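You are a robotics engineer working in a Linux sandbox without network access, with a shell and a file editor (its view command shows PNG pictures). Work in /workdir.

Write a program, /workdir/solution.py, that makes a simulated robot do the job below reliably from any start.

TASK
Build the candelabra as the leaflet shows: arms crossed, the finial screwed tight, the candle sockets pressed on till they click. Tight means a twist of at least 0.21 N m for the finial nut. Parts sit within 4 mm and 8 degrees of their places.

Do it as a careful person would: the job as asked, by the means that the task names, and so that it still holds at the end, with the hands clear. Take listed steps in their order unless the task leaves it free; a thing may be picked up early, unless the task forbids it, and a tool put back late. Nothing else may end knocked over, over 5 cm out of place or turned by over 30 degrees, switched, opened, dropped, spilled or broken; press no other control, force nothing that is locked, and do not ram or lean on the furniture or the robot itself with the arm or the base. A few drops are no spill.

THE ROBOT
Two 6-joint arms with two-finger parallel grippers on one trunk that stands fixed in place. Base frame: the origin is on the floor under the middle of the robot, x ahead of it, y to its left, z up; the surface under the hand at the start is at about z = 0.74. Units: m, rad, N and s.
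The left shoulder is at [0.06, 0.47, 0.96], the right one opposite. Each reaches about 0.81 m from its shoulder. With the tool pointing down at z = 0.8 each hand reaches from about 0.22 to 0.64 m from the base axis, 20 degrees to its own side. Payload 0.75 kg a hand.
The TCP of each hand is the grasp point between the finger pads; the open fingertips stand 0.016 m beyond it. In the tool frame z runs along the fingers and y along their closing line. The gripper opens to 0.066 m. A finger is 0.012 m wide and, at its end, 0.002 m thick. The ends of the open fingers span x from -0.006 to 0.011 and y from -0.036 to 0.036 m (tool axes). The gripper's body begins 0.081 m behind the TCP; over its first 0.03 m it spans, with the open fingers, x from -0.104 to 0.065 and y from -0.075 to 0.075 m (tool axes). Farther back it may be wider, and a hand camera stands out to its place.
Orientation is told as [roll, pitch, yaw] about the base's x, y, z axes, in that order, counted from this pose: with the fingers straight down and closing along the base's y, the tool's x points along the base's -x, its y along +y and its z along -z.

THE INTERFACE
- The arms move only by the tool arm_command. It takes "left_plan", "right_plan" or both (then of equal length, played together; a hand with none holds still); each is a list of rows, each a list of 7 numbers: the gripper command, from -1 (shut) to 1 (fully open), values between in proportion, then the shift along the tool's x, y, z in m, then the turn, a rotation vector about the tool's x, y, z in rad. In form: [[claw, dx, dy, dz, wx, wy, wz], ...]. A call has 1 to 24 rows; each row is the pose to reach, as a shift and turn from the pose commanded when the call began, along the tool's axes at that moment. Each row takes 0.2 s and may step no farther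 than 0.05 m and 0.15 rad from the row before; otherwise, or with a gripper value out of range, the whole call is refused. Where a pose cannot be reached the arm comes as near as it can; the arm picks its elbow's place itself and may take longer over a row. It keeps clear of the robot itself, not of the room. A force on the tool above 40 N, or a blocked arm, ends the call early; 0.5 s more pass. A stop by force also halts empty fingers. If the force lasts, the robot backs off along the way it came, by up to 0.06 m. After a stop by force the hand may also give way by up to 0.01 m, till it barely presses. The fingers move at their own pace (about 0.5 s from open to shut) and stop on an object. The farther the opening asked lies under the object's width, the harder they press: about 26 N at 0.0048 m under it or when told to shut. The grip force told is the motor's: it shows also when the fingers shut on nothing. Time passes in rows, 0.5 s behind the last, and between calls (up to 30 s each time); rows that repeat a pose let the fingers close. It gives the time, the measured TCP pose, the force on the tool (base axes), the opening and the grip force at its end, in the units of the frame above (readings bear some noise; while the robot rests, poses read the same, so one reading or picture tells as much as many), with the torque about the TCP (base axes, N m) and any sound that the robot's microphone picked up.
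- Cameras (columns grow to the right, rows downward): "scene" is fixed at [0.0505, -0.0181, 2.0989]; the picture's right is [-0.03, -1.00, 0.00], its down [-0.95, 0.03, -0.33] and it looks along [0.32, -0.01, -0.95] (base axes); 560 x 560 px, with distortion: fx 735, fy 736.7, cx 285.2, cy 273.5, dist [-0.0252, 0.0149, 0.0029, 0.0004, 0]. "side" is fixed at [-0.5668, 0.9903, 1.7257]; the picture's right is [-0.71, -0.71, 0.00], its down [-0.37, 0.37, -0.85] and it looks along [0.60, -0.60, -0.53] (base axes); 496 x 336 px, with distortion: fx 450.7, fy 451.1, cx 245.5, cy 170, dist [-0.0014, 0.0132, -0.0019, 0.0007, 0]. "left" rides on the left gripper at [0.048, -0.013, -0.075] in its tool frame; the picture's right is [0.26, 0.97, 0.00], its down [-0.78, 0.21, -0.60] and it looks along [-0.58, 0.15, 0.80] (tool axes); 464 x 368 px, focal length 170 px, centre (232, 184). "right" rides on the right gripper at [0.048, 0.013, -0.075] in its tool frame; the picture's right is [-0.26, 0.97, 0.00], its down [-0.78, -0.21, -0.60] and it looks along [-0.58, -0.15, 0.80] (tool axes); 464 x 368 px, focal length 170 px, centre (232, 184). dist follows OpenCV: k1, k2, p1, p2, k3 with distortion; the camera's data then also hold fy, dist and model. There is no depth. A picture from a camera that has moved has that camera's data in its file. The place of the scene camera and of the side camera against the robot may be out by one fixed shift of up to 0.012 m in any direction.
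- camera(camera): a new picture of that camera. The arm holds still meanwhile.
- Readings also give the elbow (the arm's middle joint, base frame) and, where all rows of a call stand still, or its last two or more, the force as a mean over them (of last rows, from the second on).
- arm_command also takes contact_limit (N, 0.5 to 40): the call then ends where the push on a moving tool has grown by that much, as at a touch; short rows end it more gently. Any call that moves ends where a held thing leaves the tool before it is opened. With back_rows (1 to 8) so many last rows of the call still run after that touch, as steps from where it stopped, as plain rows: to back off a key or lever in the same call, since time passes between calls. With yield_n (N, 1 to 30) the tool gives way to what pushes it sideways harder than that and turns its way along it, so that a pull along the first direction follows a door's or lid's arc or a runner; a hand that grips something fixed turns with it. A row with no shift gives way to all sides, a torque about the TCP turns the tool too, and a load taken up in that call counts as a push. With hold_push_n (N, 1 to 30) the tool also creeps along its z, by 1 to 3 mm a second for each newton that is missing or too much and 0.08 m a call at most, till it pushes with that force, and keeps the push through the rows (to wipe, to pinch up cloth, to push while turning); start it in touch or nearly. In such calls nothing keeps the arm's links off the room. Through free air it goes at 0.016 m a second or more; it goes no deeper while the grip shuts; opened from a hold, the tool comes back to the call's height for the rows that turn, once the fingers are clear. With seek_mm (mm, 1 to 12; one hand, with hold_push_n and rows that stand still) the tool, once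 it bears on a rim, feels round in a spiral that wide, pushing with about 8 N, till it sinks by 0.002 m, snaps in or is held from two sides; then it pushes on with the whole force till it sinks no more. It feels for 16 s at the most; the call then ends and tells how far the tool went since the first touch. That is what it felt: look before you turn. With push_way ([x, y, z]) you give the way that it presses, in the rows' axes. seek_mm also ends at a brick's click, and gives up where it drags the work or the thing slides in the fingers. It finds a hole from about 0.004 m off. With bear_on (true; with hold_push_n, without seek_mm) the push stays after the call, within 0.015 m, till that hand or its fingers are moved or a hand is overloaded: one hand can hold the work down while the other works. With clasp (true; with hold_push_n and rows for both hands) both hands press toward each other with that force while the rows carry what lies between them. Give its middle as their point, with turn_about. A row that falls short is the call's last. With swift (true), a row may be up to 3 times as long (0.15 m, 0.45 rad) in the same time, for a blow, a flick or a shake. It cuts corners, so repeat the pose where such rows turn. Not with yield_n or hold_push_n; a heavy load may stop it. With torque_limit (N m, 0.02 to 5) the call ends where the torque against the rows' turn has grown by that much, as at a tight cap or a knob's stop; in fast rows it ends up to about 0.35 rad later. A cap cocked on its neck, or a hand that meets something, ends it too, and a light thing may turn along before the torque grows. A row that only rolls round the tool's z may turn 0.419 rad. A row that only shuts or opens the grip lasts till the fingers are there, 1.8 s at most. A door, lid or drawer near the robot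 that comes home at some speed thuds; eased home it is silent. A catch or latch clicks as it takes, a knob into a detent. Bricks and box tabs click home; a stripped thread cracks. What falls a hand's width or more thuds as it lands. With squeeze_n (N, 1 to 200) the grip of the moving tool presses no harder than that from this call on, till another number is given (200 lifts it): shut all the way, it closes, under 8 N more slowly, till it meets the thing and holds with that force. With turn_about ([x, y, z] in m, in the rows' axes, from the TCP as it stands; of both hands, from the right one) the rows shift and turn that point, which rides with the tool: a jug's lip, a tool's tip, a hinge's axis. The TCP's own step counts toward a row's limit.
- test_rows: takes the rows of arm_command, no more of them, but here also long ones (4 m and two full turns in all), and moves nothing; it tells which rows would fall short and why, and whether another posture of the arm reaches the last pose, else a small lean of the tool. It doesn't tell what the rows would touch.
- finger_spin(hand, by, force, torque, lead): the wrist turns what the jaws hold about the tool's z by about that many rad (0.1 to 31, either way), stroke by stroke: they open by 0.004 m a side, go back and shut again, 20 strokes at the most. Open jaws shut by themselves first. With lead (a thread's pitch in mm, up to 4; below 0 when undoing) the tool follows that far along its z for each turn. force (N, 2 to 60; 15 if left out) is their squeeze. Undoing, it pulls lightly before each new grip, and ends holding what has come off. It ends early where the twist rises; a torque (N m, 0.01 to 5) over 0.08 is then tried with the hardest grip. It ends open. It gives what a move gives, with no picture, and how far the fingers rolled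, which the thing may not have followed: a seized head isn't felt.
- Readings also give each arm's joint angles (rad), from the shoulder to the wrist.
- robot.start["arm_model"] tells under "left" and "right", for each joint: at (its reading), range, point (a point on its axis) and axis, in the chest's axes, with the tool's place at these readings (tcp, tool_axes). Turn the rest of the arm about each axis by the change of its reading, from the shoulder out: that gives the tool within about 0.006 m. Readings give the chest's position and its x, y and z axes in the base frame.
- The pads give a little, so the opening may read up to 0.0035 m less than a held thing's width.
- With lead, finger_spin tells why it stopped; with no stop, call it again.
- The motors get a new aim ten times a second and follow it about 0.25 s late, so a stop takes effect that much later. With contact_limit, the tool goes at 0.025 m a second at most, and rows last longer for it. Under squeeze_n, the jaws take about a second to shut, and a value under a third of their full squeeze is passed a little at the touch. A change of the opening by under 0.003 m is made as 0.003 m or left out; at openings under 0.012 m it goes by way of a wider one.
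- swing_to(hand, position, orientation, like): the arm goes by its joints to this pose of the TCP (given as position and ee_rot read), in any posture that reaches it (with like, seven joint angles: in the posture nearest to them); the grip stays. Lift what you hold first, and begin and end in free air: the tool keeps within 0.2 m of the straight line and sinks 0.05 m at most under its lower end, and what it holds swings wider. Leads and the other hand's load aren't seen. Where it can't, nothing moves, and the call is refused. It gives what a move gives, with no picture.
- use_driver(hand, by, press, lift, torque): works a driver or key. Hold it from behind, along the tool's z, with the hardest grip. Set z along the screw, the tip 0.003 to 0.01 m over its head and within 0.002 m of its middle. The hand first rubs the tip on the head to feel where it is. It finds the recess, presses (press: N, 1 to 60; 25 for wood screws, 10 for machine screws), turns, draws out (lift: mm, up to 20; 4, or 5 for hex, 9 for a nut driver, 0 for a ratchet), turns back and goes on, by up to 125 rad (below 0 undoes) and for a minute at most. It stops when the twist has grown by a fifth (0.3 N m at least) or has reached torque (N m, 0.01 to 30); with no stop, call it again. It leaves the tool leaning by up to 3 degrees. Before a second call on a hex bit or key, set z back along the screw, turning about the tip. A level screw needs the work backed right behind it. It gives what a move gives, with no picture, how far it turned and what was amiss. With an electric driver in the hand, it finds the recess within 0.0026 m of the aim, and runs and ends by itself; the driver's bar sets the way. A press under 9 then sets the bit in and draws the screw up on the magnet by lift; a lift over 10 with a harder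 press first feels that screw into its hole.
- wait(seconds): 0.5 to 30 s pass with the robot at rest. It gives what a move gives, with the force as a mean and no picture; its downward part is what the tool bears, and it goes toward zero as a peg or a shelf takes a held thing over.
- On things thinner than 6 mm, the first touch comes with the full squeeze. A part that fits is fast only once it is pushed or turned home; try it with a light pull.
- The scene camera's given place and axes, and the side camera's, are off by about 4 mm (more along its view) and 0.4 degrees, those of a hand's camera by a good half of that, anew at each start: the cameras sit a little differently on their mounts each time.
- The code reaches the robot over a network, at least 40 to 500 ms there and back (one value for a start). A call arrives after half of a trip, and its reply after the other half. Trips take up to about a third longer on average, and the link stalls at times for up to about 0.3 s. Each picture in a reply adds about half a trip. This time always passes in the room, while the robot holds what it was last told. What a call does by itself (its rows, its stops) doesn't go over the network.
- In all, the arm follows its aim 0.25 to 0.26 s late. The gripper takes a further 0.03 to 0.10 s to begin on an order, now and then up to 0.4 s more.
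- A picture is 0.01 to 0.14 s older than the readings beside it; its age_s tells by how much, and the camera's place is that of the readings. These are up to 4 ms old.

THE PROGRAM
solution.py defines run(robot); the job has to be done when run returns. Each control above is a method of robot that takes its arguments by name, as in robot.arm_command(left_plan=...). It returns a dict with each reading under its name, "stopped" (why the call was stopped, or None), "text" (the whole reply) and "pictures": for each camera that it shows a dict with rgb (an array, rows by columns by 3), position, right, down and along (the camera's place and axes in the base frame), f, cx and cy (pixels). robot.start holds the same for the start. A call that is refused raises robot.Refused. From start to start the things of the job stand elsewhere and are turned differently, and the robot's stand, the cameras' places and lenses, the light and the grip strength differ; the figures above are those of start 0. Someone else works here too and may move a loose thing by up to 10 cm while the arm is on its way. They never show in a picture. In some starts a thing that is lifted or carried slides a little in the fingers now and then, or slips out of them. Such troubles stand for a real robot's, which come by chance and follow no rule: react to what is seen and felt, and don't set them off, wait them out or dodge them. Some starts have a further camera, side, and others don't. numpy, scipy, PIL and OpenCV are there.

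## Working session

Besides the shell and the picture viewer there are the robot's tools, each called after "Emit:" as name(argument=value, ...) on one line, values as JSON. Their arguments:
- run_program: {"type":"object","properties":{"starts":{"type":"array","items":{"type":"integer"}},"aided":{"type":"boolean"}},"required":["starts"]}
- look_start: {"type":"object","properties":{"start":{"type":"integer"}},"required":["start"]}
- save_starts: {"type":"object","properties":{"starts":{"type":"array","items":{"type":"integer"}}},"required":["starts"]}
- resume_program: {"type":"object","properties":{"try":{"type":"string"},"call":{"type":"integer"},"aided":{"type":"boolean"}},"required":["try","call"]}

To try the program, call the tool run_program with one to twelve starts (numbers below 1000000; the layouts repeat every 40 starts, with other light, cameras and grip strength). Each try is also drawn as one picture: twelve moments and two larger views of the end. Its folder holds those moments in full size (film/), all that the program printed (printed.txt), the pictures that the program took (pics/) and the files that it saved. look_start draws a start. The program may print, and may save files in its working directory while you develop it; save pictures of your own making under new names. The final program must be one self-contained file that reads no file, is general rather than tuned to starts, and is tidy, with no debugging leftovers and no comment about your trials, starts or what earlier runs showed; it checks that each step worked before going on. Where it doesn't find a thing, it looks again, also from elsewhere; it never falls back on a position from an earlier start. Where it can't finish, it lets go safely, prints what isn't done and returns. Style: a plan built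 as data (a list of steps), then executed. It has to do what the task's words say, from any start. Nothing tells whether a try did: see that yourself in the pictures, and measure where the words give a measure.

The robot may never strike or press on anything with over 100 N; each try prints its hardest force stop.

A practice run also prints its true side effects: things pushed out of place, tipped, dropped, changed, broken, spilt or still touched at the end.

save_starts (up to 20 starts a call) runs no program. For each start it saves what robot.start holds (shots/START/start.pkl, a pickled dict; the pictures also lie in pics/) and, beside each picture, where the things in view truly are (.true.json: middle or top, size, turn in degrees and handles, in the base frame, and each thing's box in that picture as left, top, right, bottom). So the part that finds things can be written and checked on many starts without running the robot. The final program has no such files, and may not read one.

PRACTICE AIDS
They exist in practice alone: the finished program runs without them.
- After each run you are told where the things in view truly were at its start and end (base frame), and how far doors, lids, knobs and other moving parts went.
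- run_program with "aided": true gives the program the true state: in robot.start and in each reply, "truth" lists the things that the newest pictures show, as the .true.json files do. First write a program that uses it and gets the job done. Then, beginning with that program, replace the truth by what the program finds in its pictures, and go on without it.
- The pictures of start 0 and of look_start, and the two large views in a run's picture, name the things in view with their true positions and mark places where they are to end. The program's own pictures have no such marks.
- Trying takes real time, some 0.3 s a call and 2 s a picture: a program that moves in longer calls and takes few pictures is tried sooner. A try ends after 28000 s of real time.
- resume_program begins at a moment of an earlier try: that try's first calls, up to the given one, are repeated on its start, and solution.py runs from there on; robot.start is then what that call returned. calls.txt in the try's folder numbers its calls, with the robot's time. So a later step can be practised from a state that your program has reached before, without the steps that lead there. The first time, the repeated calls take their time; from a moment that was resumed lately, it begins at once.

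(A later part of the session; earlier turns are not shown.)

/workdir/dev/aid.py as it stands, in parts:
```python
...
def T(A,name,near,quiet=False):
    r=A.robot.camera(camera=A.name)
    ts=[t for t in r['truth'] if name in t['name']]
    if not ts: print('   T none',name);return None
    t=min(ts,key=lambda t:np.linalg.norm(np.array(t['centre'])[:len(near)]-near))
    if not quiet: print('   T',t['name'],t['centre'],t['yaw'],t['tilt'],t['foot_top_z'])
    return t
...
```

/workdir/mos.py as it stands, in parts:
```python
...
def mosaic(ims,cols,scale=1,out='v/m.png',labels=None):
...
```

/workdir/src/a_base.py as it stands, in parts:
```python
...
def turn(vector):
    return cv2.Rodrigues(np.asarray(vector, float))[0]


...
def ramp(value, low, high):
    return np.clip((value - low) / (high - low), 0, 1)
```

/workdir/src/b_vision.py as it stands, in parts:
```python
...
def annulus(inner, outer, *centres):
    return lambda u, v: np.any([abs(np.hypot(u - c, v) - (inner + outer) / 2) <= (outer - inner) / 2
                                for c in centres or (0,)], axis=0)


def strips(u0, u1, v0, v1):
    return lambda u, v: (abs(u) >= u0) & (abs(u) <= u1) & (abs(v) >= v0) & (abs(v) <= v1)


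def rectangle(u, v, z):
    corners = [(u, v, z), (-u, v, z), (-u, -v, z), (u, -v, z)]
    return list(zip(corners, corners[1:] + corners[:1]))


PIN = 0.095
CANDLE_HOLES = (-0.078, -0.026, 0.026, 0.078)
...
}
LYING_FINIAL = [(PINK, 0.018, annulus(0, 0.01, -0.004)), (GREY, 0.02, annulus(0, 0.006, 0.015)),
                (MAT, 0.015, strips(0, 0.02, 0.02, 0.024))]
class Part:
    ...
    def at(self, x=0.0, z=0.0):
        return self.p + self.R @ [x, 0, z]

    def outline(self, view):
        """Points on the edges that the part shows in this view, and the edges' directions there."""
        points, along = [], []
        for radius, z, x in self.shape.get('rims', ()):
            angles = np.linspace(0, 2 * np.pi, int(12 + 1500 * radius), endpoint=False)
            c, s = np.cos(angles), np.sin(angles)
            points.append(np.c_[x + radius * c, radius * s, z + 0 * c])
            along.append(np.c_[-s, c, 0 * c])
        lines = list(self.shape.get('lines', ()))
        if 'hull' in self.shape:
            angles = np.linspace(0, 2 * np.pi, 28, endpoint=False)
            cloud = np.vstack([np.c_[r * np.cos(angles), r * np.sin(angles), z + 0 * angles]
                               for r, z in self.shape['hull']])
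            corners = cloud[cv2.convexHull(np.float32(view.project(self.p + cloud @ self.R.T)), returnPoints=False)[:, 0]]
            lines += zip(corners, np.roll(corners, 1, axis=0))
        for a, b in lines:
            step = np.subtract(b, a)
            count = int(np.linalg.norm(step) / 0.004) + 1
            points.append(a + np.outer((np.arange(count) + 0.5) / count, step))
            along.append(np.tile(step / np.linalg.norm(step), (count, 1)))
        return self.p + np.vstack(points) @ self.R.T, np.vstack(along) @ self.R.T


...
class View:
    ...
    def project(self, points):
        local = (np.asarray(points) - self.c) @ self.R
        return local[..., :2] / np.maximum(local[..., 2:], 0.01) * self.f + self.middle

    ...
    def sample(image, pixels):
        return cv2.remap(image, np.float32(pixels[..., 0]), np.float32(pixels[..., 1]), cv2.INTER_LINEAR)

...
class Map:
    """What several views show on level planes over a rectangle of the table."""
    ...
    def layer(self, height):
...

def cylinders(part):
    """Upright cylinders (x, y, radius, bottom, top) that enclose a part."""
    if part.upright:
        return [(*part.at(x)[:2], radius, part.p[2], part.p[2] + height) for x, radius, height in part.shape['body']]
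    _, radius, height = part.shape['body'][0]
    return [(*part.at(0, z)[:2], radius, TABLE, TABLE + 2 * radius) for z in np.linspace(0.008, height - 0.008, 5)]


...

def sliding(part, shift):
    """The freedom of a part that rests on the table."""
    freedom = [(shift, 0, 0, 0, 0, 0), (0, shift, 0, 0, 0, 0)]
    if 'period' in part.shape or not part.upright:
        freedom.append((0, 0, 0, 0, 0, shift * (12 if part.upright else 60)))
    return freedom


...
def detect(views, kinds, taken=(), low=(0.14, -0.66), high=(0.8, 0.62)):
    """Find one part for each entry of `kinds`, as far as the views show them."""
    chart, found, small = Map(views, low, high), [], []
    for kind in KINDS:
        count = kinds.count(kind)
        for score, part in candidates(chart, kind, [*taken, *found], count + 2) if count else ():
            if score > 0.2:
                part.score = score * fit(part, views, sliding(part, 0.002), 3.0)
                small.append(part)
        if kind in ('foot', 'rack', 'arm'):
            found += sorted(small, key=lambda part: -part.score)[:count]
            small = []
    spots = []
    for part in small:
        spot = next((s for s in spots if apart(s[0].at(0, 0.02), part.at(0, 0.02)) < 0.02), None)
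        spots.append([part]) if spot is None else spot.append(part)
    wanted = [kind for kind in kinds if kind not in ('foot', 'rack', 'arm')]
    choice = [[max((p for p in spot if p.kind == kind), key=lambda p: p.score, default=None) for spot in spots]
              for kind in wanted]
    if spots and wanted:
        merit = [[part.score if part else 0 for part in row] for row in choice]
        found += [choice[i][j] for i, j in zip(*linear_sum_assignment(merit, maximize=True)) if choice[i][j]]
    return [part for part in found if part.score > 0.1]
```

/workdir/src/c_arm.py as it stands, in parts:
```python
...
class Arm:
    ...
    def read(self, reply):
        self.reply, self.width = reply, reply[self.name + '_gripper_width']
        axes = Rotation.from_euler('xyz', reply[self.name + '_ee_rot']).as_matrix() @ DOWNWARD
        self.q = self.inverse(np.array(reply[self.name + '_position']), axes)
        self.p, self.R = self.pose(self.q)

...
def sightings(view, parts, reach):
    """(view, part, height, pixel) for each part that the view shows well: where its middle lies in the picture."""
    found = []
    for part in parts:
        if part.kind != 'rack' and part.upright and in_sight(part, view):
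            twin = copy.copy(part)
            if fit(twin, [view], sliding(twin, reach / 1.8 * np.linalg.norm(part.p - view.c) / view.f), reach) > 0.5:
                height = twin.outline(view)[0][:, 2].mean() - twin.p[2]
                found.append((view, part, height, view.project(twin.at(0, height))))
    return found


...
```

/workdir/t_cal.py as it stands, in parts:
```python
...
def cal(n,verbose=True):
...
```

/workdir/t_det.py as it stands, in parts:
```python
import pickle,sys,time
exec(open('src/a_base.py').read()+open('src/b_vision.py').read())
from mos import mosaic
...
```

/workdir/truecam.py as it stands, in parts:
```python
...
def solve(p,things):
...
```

View /workdir/v/m.png

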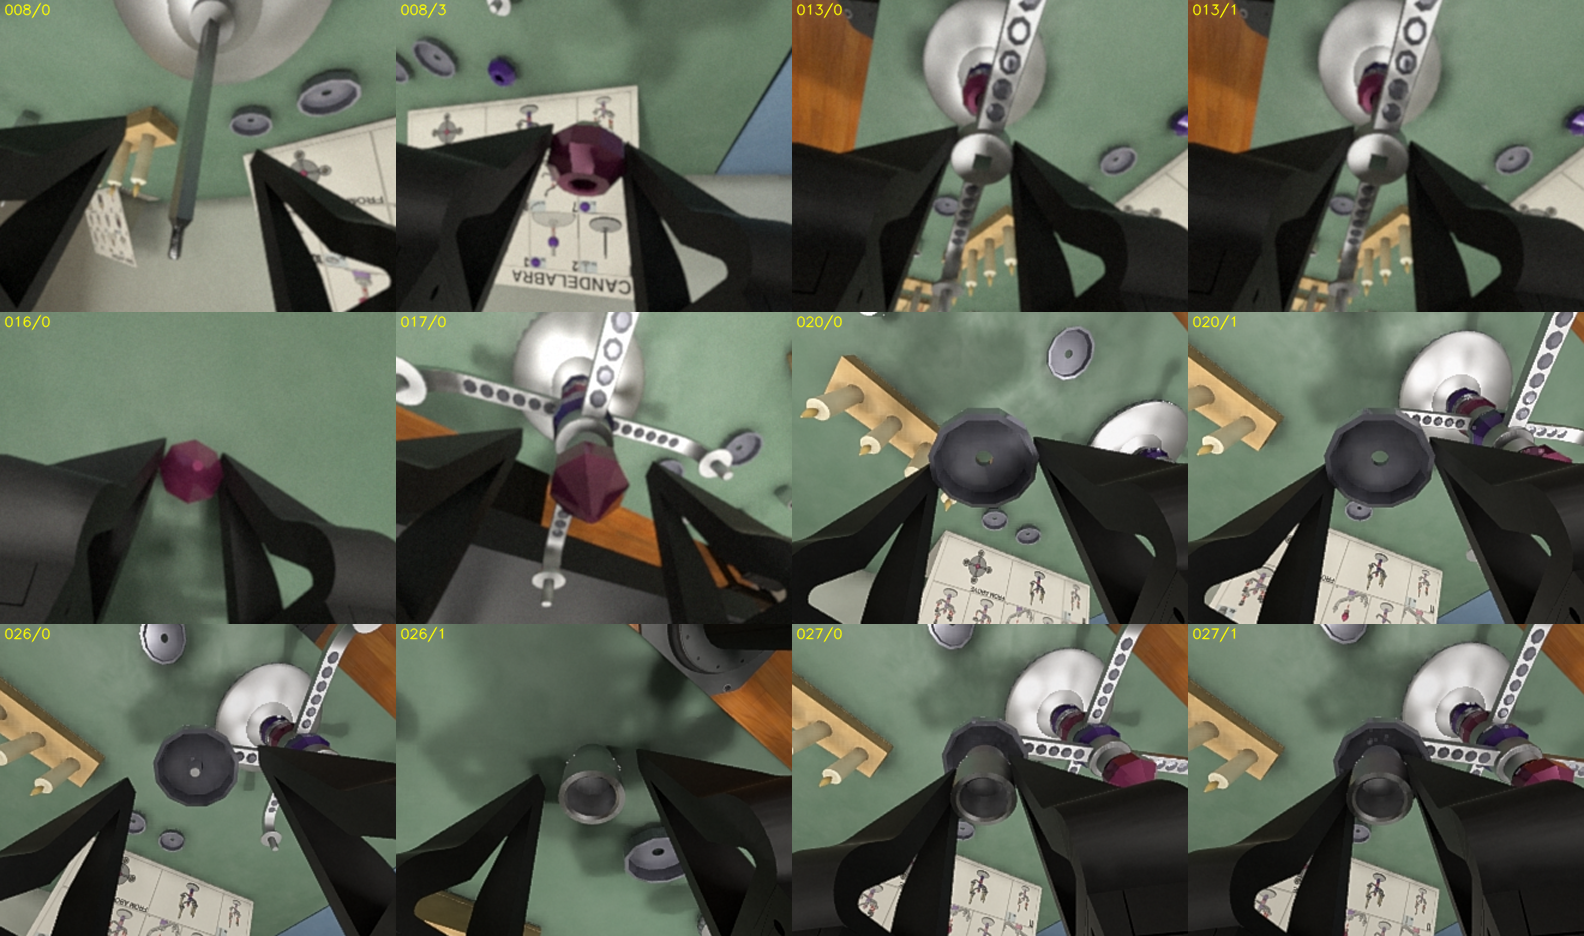

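```bash
cd /workdir; python - <<'E'
s=open('src/b_vision.py').read()
a=s.index('PIN = 0.095');b=s.index('LYING_FINIAL =')
s=s[:a]+'''def solid(*circles, sides=28, x=0.0):
    """The corners of the convex solid that these circles (radius, height) span."""
    angles = (np.arange(sides) + 0.5) * 2 * np.pi / sides
    return np.vstack([np.c_[x + r * np.cos(angles), r * np.sin(angles), z + 0 * angles] for r, z in circles])


PIN, FLANGE, PIN_TOP = 0.095, 0.031, 0.047
COLLAR, SQUARE_TOP, ROD_TOP = 0.034, 0.154, 0.169
CANDLE_HOLES = (-0.078, -0.026, 0.026, 0.078)
MAT, GREY, PURPLE, PINK, WARM, BRIGHT, DIM = range(7)

# Each kind of part, upright with its origin under its middle:
#   rims   circles (radius, height, offset along x) and
#   lines  straight edges that show from above,
#   hulls  convex solids whose outlines show,
#   zones  what a map from above shows at a height round it (tone, height, region),
#   body   upright cylinders (offset along x, radius, height) that enclose it,
#   grip   its width between the fingers, the height at which they hold it and how far beyond the TCP that is,
#   period the turn after which it looks the same, if it is not round.
BEAD = dict(hulls=[solid((0.0117, 0.028), (0.0185, 0.019), (0.0185, 0.009))], rims=[(0.0068, 0.028, 0)],
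            body=[(0, 0.019, 0.028)], grip=(0.037, 0.014, 0.005))
KINDS = {
    'foot': dict(rims=[(0.07, 0.011, 0)], grip=(0.009, 0.064, 0.005),
                 body=[(0, 0.07, 0.014), (0, 0.045, 0.024), (0, 0.014, COLLAR), (0, 0.005, ROD_TOP)],
                 zones=[(GREY, 0.012, annulus(0, 0.064)), (BRIGHT, 0.012, annulus(0.02, 0.06)),
                        (MAT, 0.008, annulus(0.076, 0.083))]),
    'rack': dict(lines=rectangle(0.105, 0.0275, 0.025), period=np.pi,
                 body=[(x, 0.032, 0.027) for x in np.linspace(-0.085, 0.085, 7)],
                 zones=[(WARM, 0.025, strips(0, 0.1, 0, 0.022)), (MAT, 0.02, strips(0, 0.1, 0.035, 0.042)),
                        (MAT, 0.02, strips(0.112, 0.12, 0, 0.025))]),
    'arm': dict(rims=[(0.0145, 0.014, 0), (0.011, FLANGE, -PIN), (0.011, FLANGE, PIN)],
                hulls=[solid((0.0035, FLANGE + 0.003), (0.0035, PIN_TOP), sides=12, x=x) for x in (-PIN, PIN)],
                lines=[((0.016 * s, y, 0.011), (0.062 * s, y, 0.011)) for s in (-1, 1) for y in (-0.006, 0.006)],
                period=np.pi, grip=(0.029, 0.009, 0.009),
                body=[(0, 0.0145, 0.014)] + [(x * s, r, h) for s in (-1, 1) for x, r, h in (
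                    (0.022, 0.007, 0.012), (0.034, 0.007, 0.012), (0.046, 0.007, 0.012), (0.058, 0.007, 0.012),
                    (0.07, 0.007, 0.016), (0.08, 0.007, 0.024), (PIN, 0.011, FLANGE), (PIN, 0.004, PIN_TOP))],
                zones=[(GREY, 0.011, strips(0, 0.066, 0, 0.004)), (MAT, 0.011, strips(0.022, 0.07, 0.011, 0.016)),
                       (GREY, 0.014, annulus(0.007, 0.012)), (GREY, FLANGE, annulus(0, 0.009, -PIN, PIN))]),
    'purple bead': dict(BEAD, zones=[(PURPLE, 0.018, annulus(0.011, 0.016)), (MAT, 0.016, annulus(0.024, 0.028))]),
    'pink bead': dict(BEAD, zones=[(PINK, 0.018, annulus(0.011, 0.016)), (MAT, 0.016, annulus(0.024, 0.028))]),
    'finial': dict(hulls=[solid((0.011, 0), (0.011, 0.0135), (0.0144, 0.02), (0.0144, 0.029), (0.0015, 0.044))],
                   body=[(0, 0.015, 0.044)], grip=(0.028, 0.0245, 0.005),
                   zones=[(PINK, 0.026, annulus(0, 0.011)), (MAT, 0.024, annulus(0.02, 0.024))]),
    'spacer': dict(rims=[(0.0152, 0.013, 0), (0.006, 0.013, 0)], body=[(0, 0.016, 0.013)], grip=(0.03, 0.009, 0.009),
                   zones=[(GREY, 0.013, annulus(0.008, 0.013)), (BRIGHT, 0.013, annulus(0.008, 0.012)),
                          (DIM, 0.013, annulus(0, 0.003)), (MAT, 0.012, annulus(0.021, 0.025))]),
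    'ring': dict(rims=[(0.0255, 0.014, 0), (0.023, 0.014, 0), (0.004, 0.004, 0)], body=[(0, 0.026, 0.014)],
                 grip=(0.051, 0.009, 0.009),
                 zones=[(GREY, 0.008, annulus(0.008, 0.017)), (GREY, 0.012, annulus(0.018, 0.023)),
                        (MAT, 0.012, annulus(0.032, 0.037))]),
    'socket': dict(rims=[(0.0135, 0.035, 0), (0.0105, 0.035, 0)], body=[(0, 0.0135, 0.035)], grip=(0.027, 0.026, 0.006),
                   zones=[(GREY, 0.035, annulus(0.009, 0.012)), (GREY, 0.03, annulus(0, 0.006)),
                          (MAT, 0.035, annulus(0.018, 0.022))]),
    'candle': dict(hulls=[solid((0.01, 0), (0.01, 0.089))], rims=[(0.01, 0.089, 0)], body=[(0, 0.01, 0.109)],
                   grip=(0.02, 0.066, 0.006)),
}
'''+s[b:]
s=s.replace('''        if 'hull' in self.shape:
            angles = np.linspace(0, 2 * np.pi, 28, endpoint=False)
            cloud = np.vstack([np.c_[r * np.cos(angles), r * np.sin(angles), z + 0 * angles]
                               for r, z in self.shape['hull']])
            corners = cloud[cv2.convexHull(np.float32(view.project(self.p + cloud @ self.R.T)), returnPoints=False)[:, 0]]
''','''        for cloud in self.shape.get('hulls', ()):
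            pixels = np.float32(view.project(self.p + cloud @ self.R.T))
            corners = cloud[cv2.convexHull(pixels, returnPoints=False)[:, 0]]
''')
s=s.replace('''    def outline(self, view):''','''    def moved(self, position, axes=None):
        return Part(self.kind, position, self.R if axes is None else axes)

    def outline(self, view):''')
a=s.index('def cylinders(part)');b=s.index('def sliding(')
s=s[:a]+'''def cylinders(*parts):
    """Upright cylinders (x, y, radius, bottom, top) that enclose the parts."""
    found = []
    for part in parts:
        for x, radius, height in part.shape['body']:
            if part.upright:
                found.append((*part.at(x)[:2], radius, part.p[2], part.p[2] + height))
            else:
                found += [(*p[:2], radius, p[2] - radius, p[2] + radius)
                          for p in (part.at(x, z) for z in np.linspace(0.008, height - 0.008, 5))]
    return np.array(found).reshape(-1, 5)


def unhidden(points, eye, parts):
    """Which of the points are seen from the eye past these parts."""
    x, y, radius, bottom, top = cylinders(*parts).T[:, :, None]
    ray = eye - points
    first, last = (np.clip((z - points[:, 2]) / np.maximum(ray[:, 2], 1e-4), 0, 1) for z in (bottom, top))
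    x, y = x - points[:, 0], y - points[:, 1]
    nearest = np.clip((x * ray[:, 0] + y * ray[:, 1]) / (ray[:, 0] ** 2 + ray[:, 1] ** 2), first, last)
    inside = np.hypot(x - nearest * ray[:, 0], y - nearest * ray[:, 1]) < radius + 0.001
    return ~np.any(inside & (last > first + 0.005), axis=0)


def edges(parts, view, others):
    """The points of the parts' edges that the view shows, and the edges' directions there."""
    found = []
    for part in parts:
        points, along = part.outline(view)
        seen = view.sample(view.free, view.project(points)[None])[0] > 0.99
        seen &= unhidden(points, view.c, [other for other in (*parts, *others) if other is not part])
        found.append((points[seen], along[seen]))
    return [np.vstack(column) for column in zip(*found)]


def fit(parts, views, freedom, reach=4.0, others=()):
    """Move the parts as one along `freedom` (rows of a shift and a turn, each as large as it may be off) until their
    edges lie on those of the pictures, within `reach` pixels. Gives the share of the edges that this confirms."""
    freedom, moved, support = np.array(freedom, float), 0, 0.0
    for span in (reach, 2.0, 2.0, 1.5):
        offsets, pivot = np.arange(-span - 1, span + 1.01, 0.5), parts[0].p
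        slopes, strengths, blurs = [], [], []
        for view in views:
            points, along = edges(parts, view, others)
            if len(points) < 8:
                continue
            pixels = view.project(points)
            tangent = view.project(points + 1e-4 * along) - pixels
            tangent /= np.linalg.norm(tangent, axis=1, keepdims=True) + 1e-12
            normal = tangent[:, ::-1] * [1, -1]
            across = pixels[:, None] + offsets[None, :, None] * normal[:, None]
            profile = sum(view.sample(view.rgb, across + k * tangent[:, None]) for k in (-1, 0, 1)) / 3
            light = profile.mean(axis=(1, 2))[:, None] + 25
            strengths.append(np.linalg.norm(profile[:, 2:] - profile[:, :-2], axis=2) / light)
            shifted = [view.project(points + 0.01 * (f[:3] + np.cross(f[3:], points - pivot))) for f in freedom]
            slopes.append(((np.array(shifted) - pixels) * normal).sum(axis=2).T / 0.01)
            blurs.append(np.hypot(0.5, 0.0003 * view.f / np.linalg.norm(points - view.c, axis=1)))
        if not slopes:
            return 0.0
        slope, strength, blur, offsets = np.vstack(slopes), np.vstack(strengths), np.hstack(blurs), offsets[1:-1]
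        rows = np.arange(len(slope))
        if span > 2:
            count = (41, 41, 17, 9, 5, 5)[len(freedom) - 1]
            guesses = np.array(list(itertools.product(np.linspace(-1.5, 1.5, count), repeat=len(freedom))))
            cells = np.rint((guesses @ slope.T - offsets[0]) / 0.5).astype(int) + 1
            merit = np.pad(strength / (strength + 0.15), ((0, 0), (1, 1)))[rows, np.clip(cells, 0, len(offsets) + 1)]
            step = guesses[np.argmax(merit.mean(axis=1) - 0.004 * (guesses ** 2).sum(axis=1))]
        else:
            inner = strength[:, 1:-1]
            peaks = inner * ((inner >= strength[:, :-2]) & (inner > strength[:, 2:]))
            k = np.argmax(peaks * np.exp(-(offsets[1:-1] / span) ** 2), axis=1) + 1
            before, peak, after = strength[rows, k - 1], peaks[rows, k - 1], strength[rows, k + 1]
            error = offsets[k] + 0.25 * (after - before) / np.maximum(2 * peak - before - after, 1e-6) * (peak > 0)
            trust, step = ramp(peak, 0.02, 0.12), np.zeros(len(freedom))
            for _ in range(4):
                weight = trust / (1 + ((error - slope @ step) / blur) ** 2) / 2
                step = np.linalg.solve(slope.T * weight @ slope + np.eye(len(freedom)),
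                                       slope.T * weight @ error - moved)
            support = np.mean(ramp(peak, 0.02, 0.06) * (abs(error - slope @ step) < 1.6 * blur))
        moved = moved + step
        shift, twist = (step @ freedom)[:3], turn((step @ freedom)[3:])
        for part in parts:
            part.p, part.R = pivot + shift + twist @ (part.p - pivot), twist @ part.R
    return support


'''+s[b:]
s=s.replace('fit(part, views, sliding(part, 0.002), 3.0)','fit([part], views, sliding(part, 0.002), 3.0)')
open('src/b_vision.py','w').write(s)
s=open('src/c_arm.py').read()
s=s.replace('''            twin = copy.copy(part)
            if fit(twin, [view], sliding(twin, reach / 1.8 * np.linalg.norm(part.p - view.c) / view.f), reach) > 0.5:''','''            twin = part.moved(part.p)
            if fit([twin], [view], sliding(twin, reach / 1.8 * np.linalg.norm(part.p - view.c) / view.f), reach) > 0.5:''')
open('src/c_arm.py','w').write(s)
E
sed -i '/^import copy/d' src/a_base.py
python t_cal.py | grep -v '^ foo\|align'
cat > t.py <<'E'
exec(open('t_cal.py').read().split("if __name__")[0])
ims=[]
for n in (0,5,11,39):
    A,O,sc,vs,parts,S,e=cal(n,False)
    t=time.time();ch=Map([sc]+vs,(0.12,-.72),(.84,.62));m=ch.layer(0.005)[...,MAT];m0=Map([sc],(0.12,-.72),(.84,.62)).layer(0.005)[...,MAT];print(time.time()-t)
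    ims+=[np.uint8(255*m0[::-1,::-1]),np.uint8(255*m[::-1,::-1])]
mosaic(ims,2,.9)
E
python t.py
```

```text
0 81 [15, 4, 3, 5, 4, 2, 3, 2, 3, 6, 5, 5, 4, 6, 4, 4, 6] med 0.34 out 4 2.6712679862976074
0 80 [15, 4, 3, 5, 4, 2, 3, 2, 3, 6, 5, 5, 4, 5, 4, 4, 6] med 0.28 out 3 3.5606141090393066
   [ 0.07 -0.04 -0.17 -1.68 -1.32  0.61] [ 2.4  1.2 -0.2] [ 0.2  -0.04 -0.  ]
   [-0.09 -0.17  0.47 -0.92 -0.53 -1.5 ] [4.7 1.  0.4] [ 0.09  0.07 -0.01]
   [ 2.9 -0.6  3.8 -0.8  4.4 -5.5]
5 68 [15, 5, 5, 5, 2, 4, 5, 2, 4, 1, 3, 2, 2, 2, 4, 2, 5] med 0.23 out 1 2.5527758598327637
5 71 [15, 6, 4, 5, 3, 5, 5, 2, 5, 1, 3, 2, 2, 2, 4, 2, 5] med 0.22 out 1 3.569958448410034
   [ 1.8  -0.35  0.21 -4.05  2.65 -0.37] [ 0.  -1.4 -1.8] [0.08 0.06 0.  ]
   [-0.23 -0.13 -0.28  1.54  1.58 -0.91] [-0.3 -0.7 -1.1] [-0.02 -0.07 -0.  ]
   [ 5.  -7.1  0.7  3.1  2.6 13.9]
11 59 [3, 3, 3, 2, 3, 6, 6, 3, 4, 3, 4, 3, 4, 4, 3, 1, 4] med 0.25 out 0 2.30376935005188
11 58 [4, 3, 3, 2, 3, 4, 6, 3, 4, 3, 4, 3, 4, 4, 3, 1, 4] med 0.24 out 0 3.0154917240142822
   [-0.56  0.04 -0.13  2.37  2.05 -2.42] [2.9 5.  0.6] [-0.12  0.07 -0.03]
   [-0.08 -0.73  0.26  0.29  1.35  0.71] [-0.6  1.   1.8] [-0.1   0.06 -0.  ]
   [  5.1  -2.5  11.7  -1.5  -1.9 -10.1]
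39 82 [15, 6, 4, 4, 6, 4, 3, 4, 5, 4, 4, 4, 5, 4, 3, 3, 4] med 0.35 out 6 2.696011781692505
39 81 [15, 6, 4, 4, 6, 4, 3, 3, 5, 4, 4, 4, 5, 4, 3, 3, 4] med 0.35 out 4 3.5549633502960205
   [ 1.3   0.07 -0.04 -2.68  1.37 -0.1 ] [-0.8 -1.1  1.9] [ 0.16 -0.02  0.01]
   [-0.88 -0.25 -0.46  2.77  0.49  1.84] [-1.6 -2.   1.7] [-0.11 -0.17  0.02]
   [ 5.2 -0.1 -8.7 -0.8 -2.3  6.5]
0.5374541282653809
0.5517055988311768
0.4718966484069824
0.49451613426208496
```

View /workdir/v/m.png

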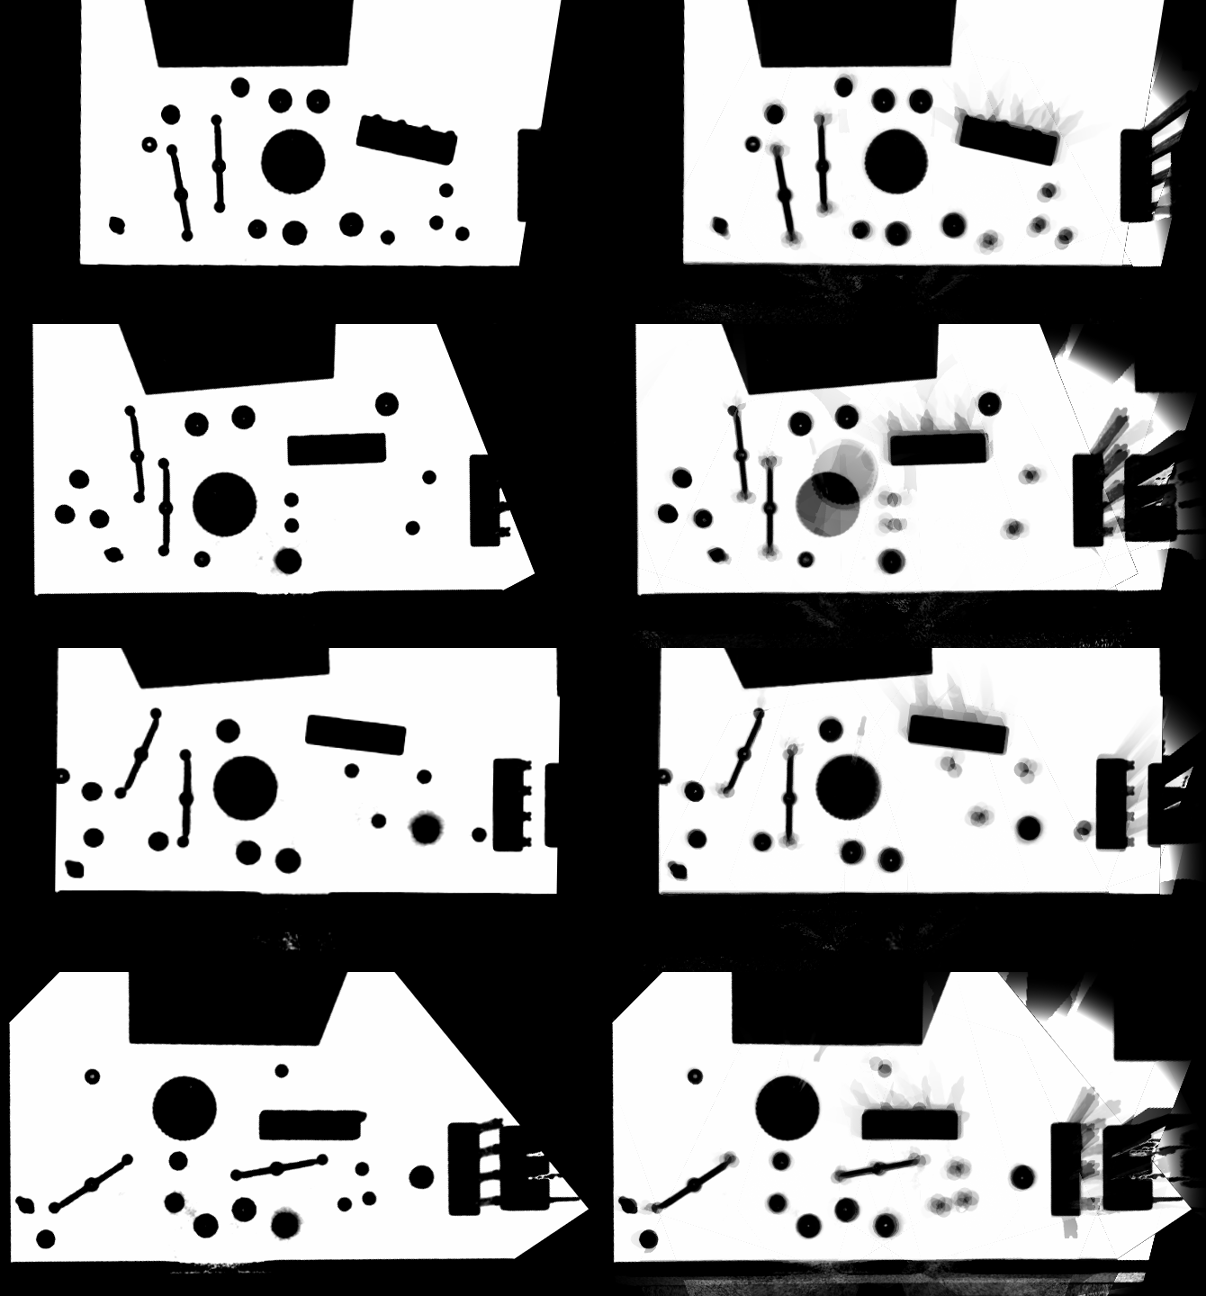

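```bash
cd /workdir; cat > t.py <<'E'
exec(open('t_cal.py').read().split("if __name__")[0])
ims=[]
for n in (0,5,11,39):
    A,O,sc,vs,parts,S,e=cal(n,False)
    ch=Map([sc]+vs,(0.12,-.72),(.84,.62))
    sol=np.ones((len(ch.x),len(ch.y)),bool);H=np.zeros(sol.shape)
    for h in np.arange(0.005,.25,.02):
        P=np.stack(np.broadcast_arrays(ch.x[:,None],ch.y[None,:],TABLE+h),-1)
        for v,c in ch.views:
            low=c[...,MAT]+(h>.035)*c[...,WARM]
            low=cv2.erode(low*v.free,np.ones((3,3)))
            sol&=(v.sample(low,v.project(P))<.6)|((P-v.c)@v.R[:,2]<.03)
        H[sol]=h+.02
    ims+=[cv2.applyColorMap(np.uint8(H[::-1,::-1]*1000),cv2.COLORMAP_JET),np.uint8(vs[8].rgb[...,::-1])]
mosaic(ims,4,.62)
E
python t.py
```

```text
(no output)
```

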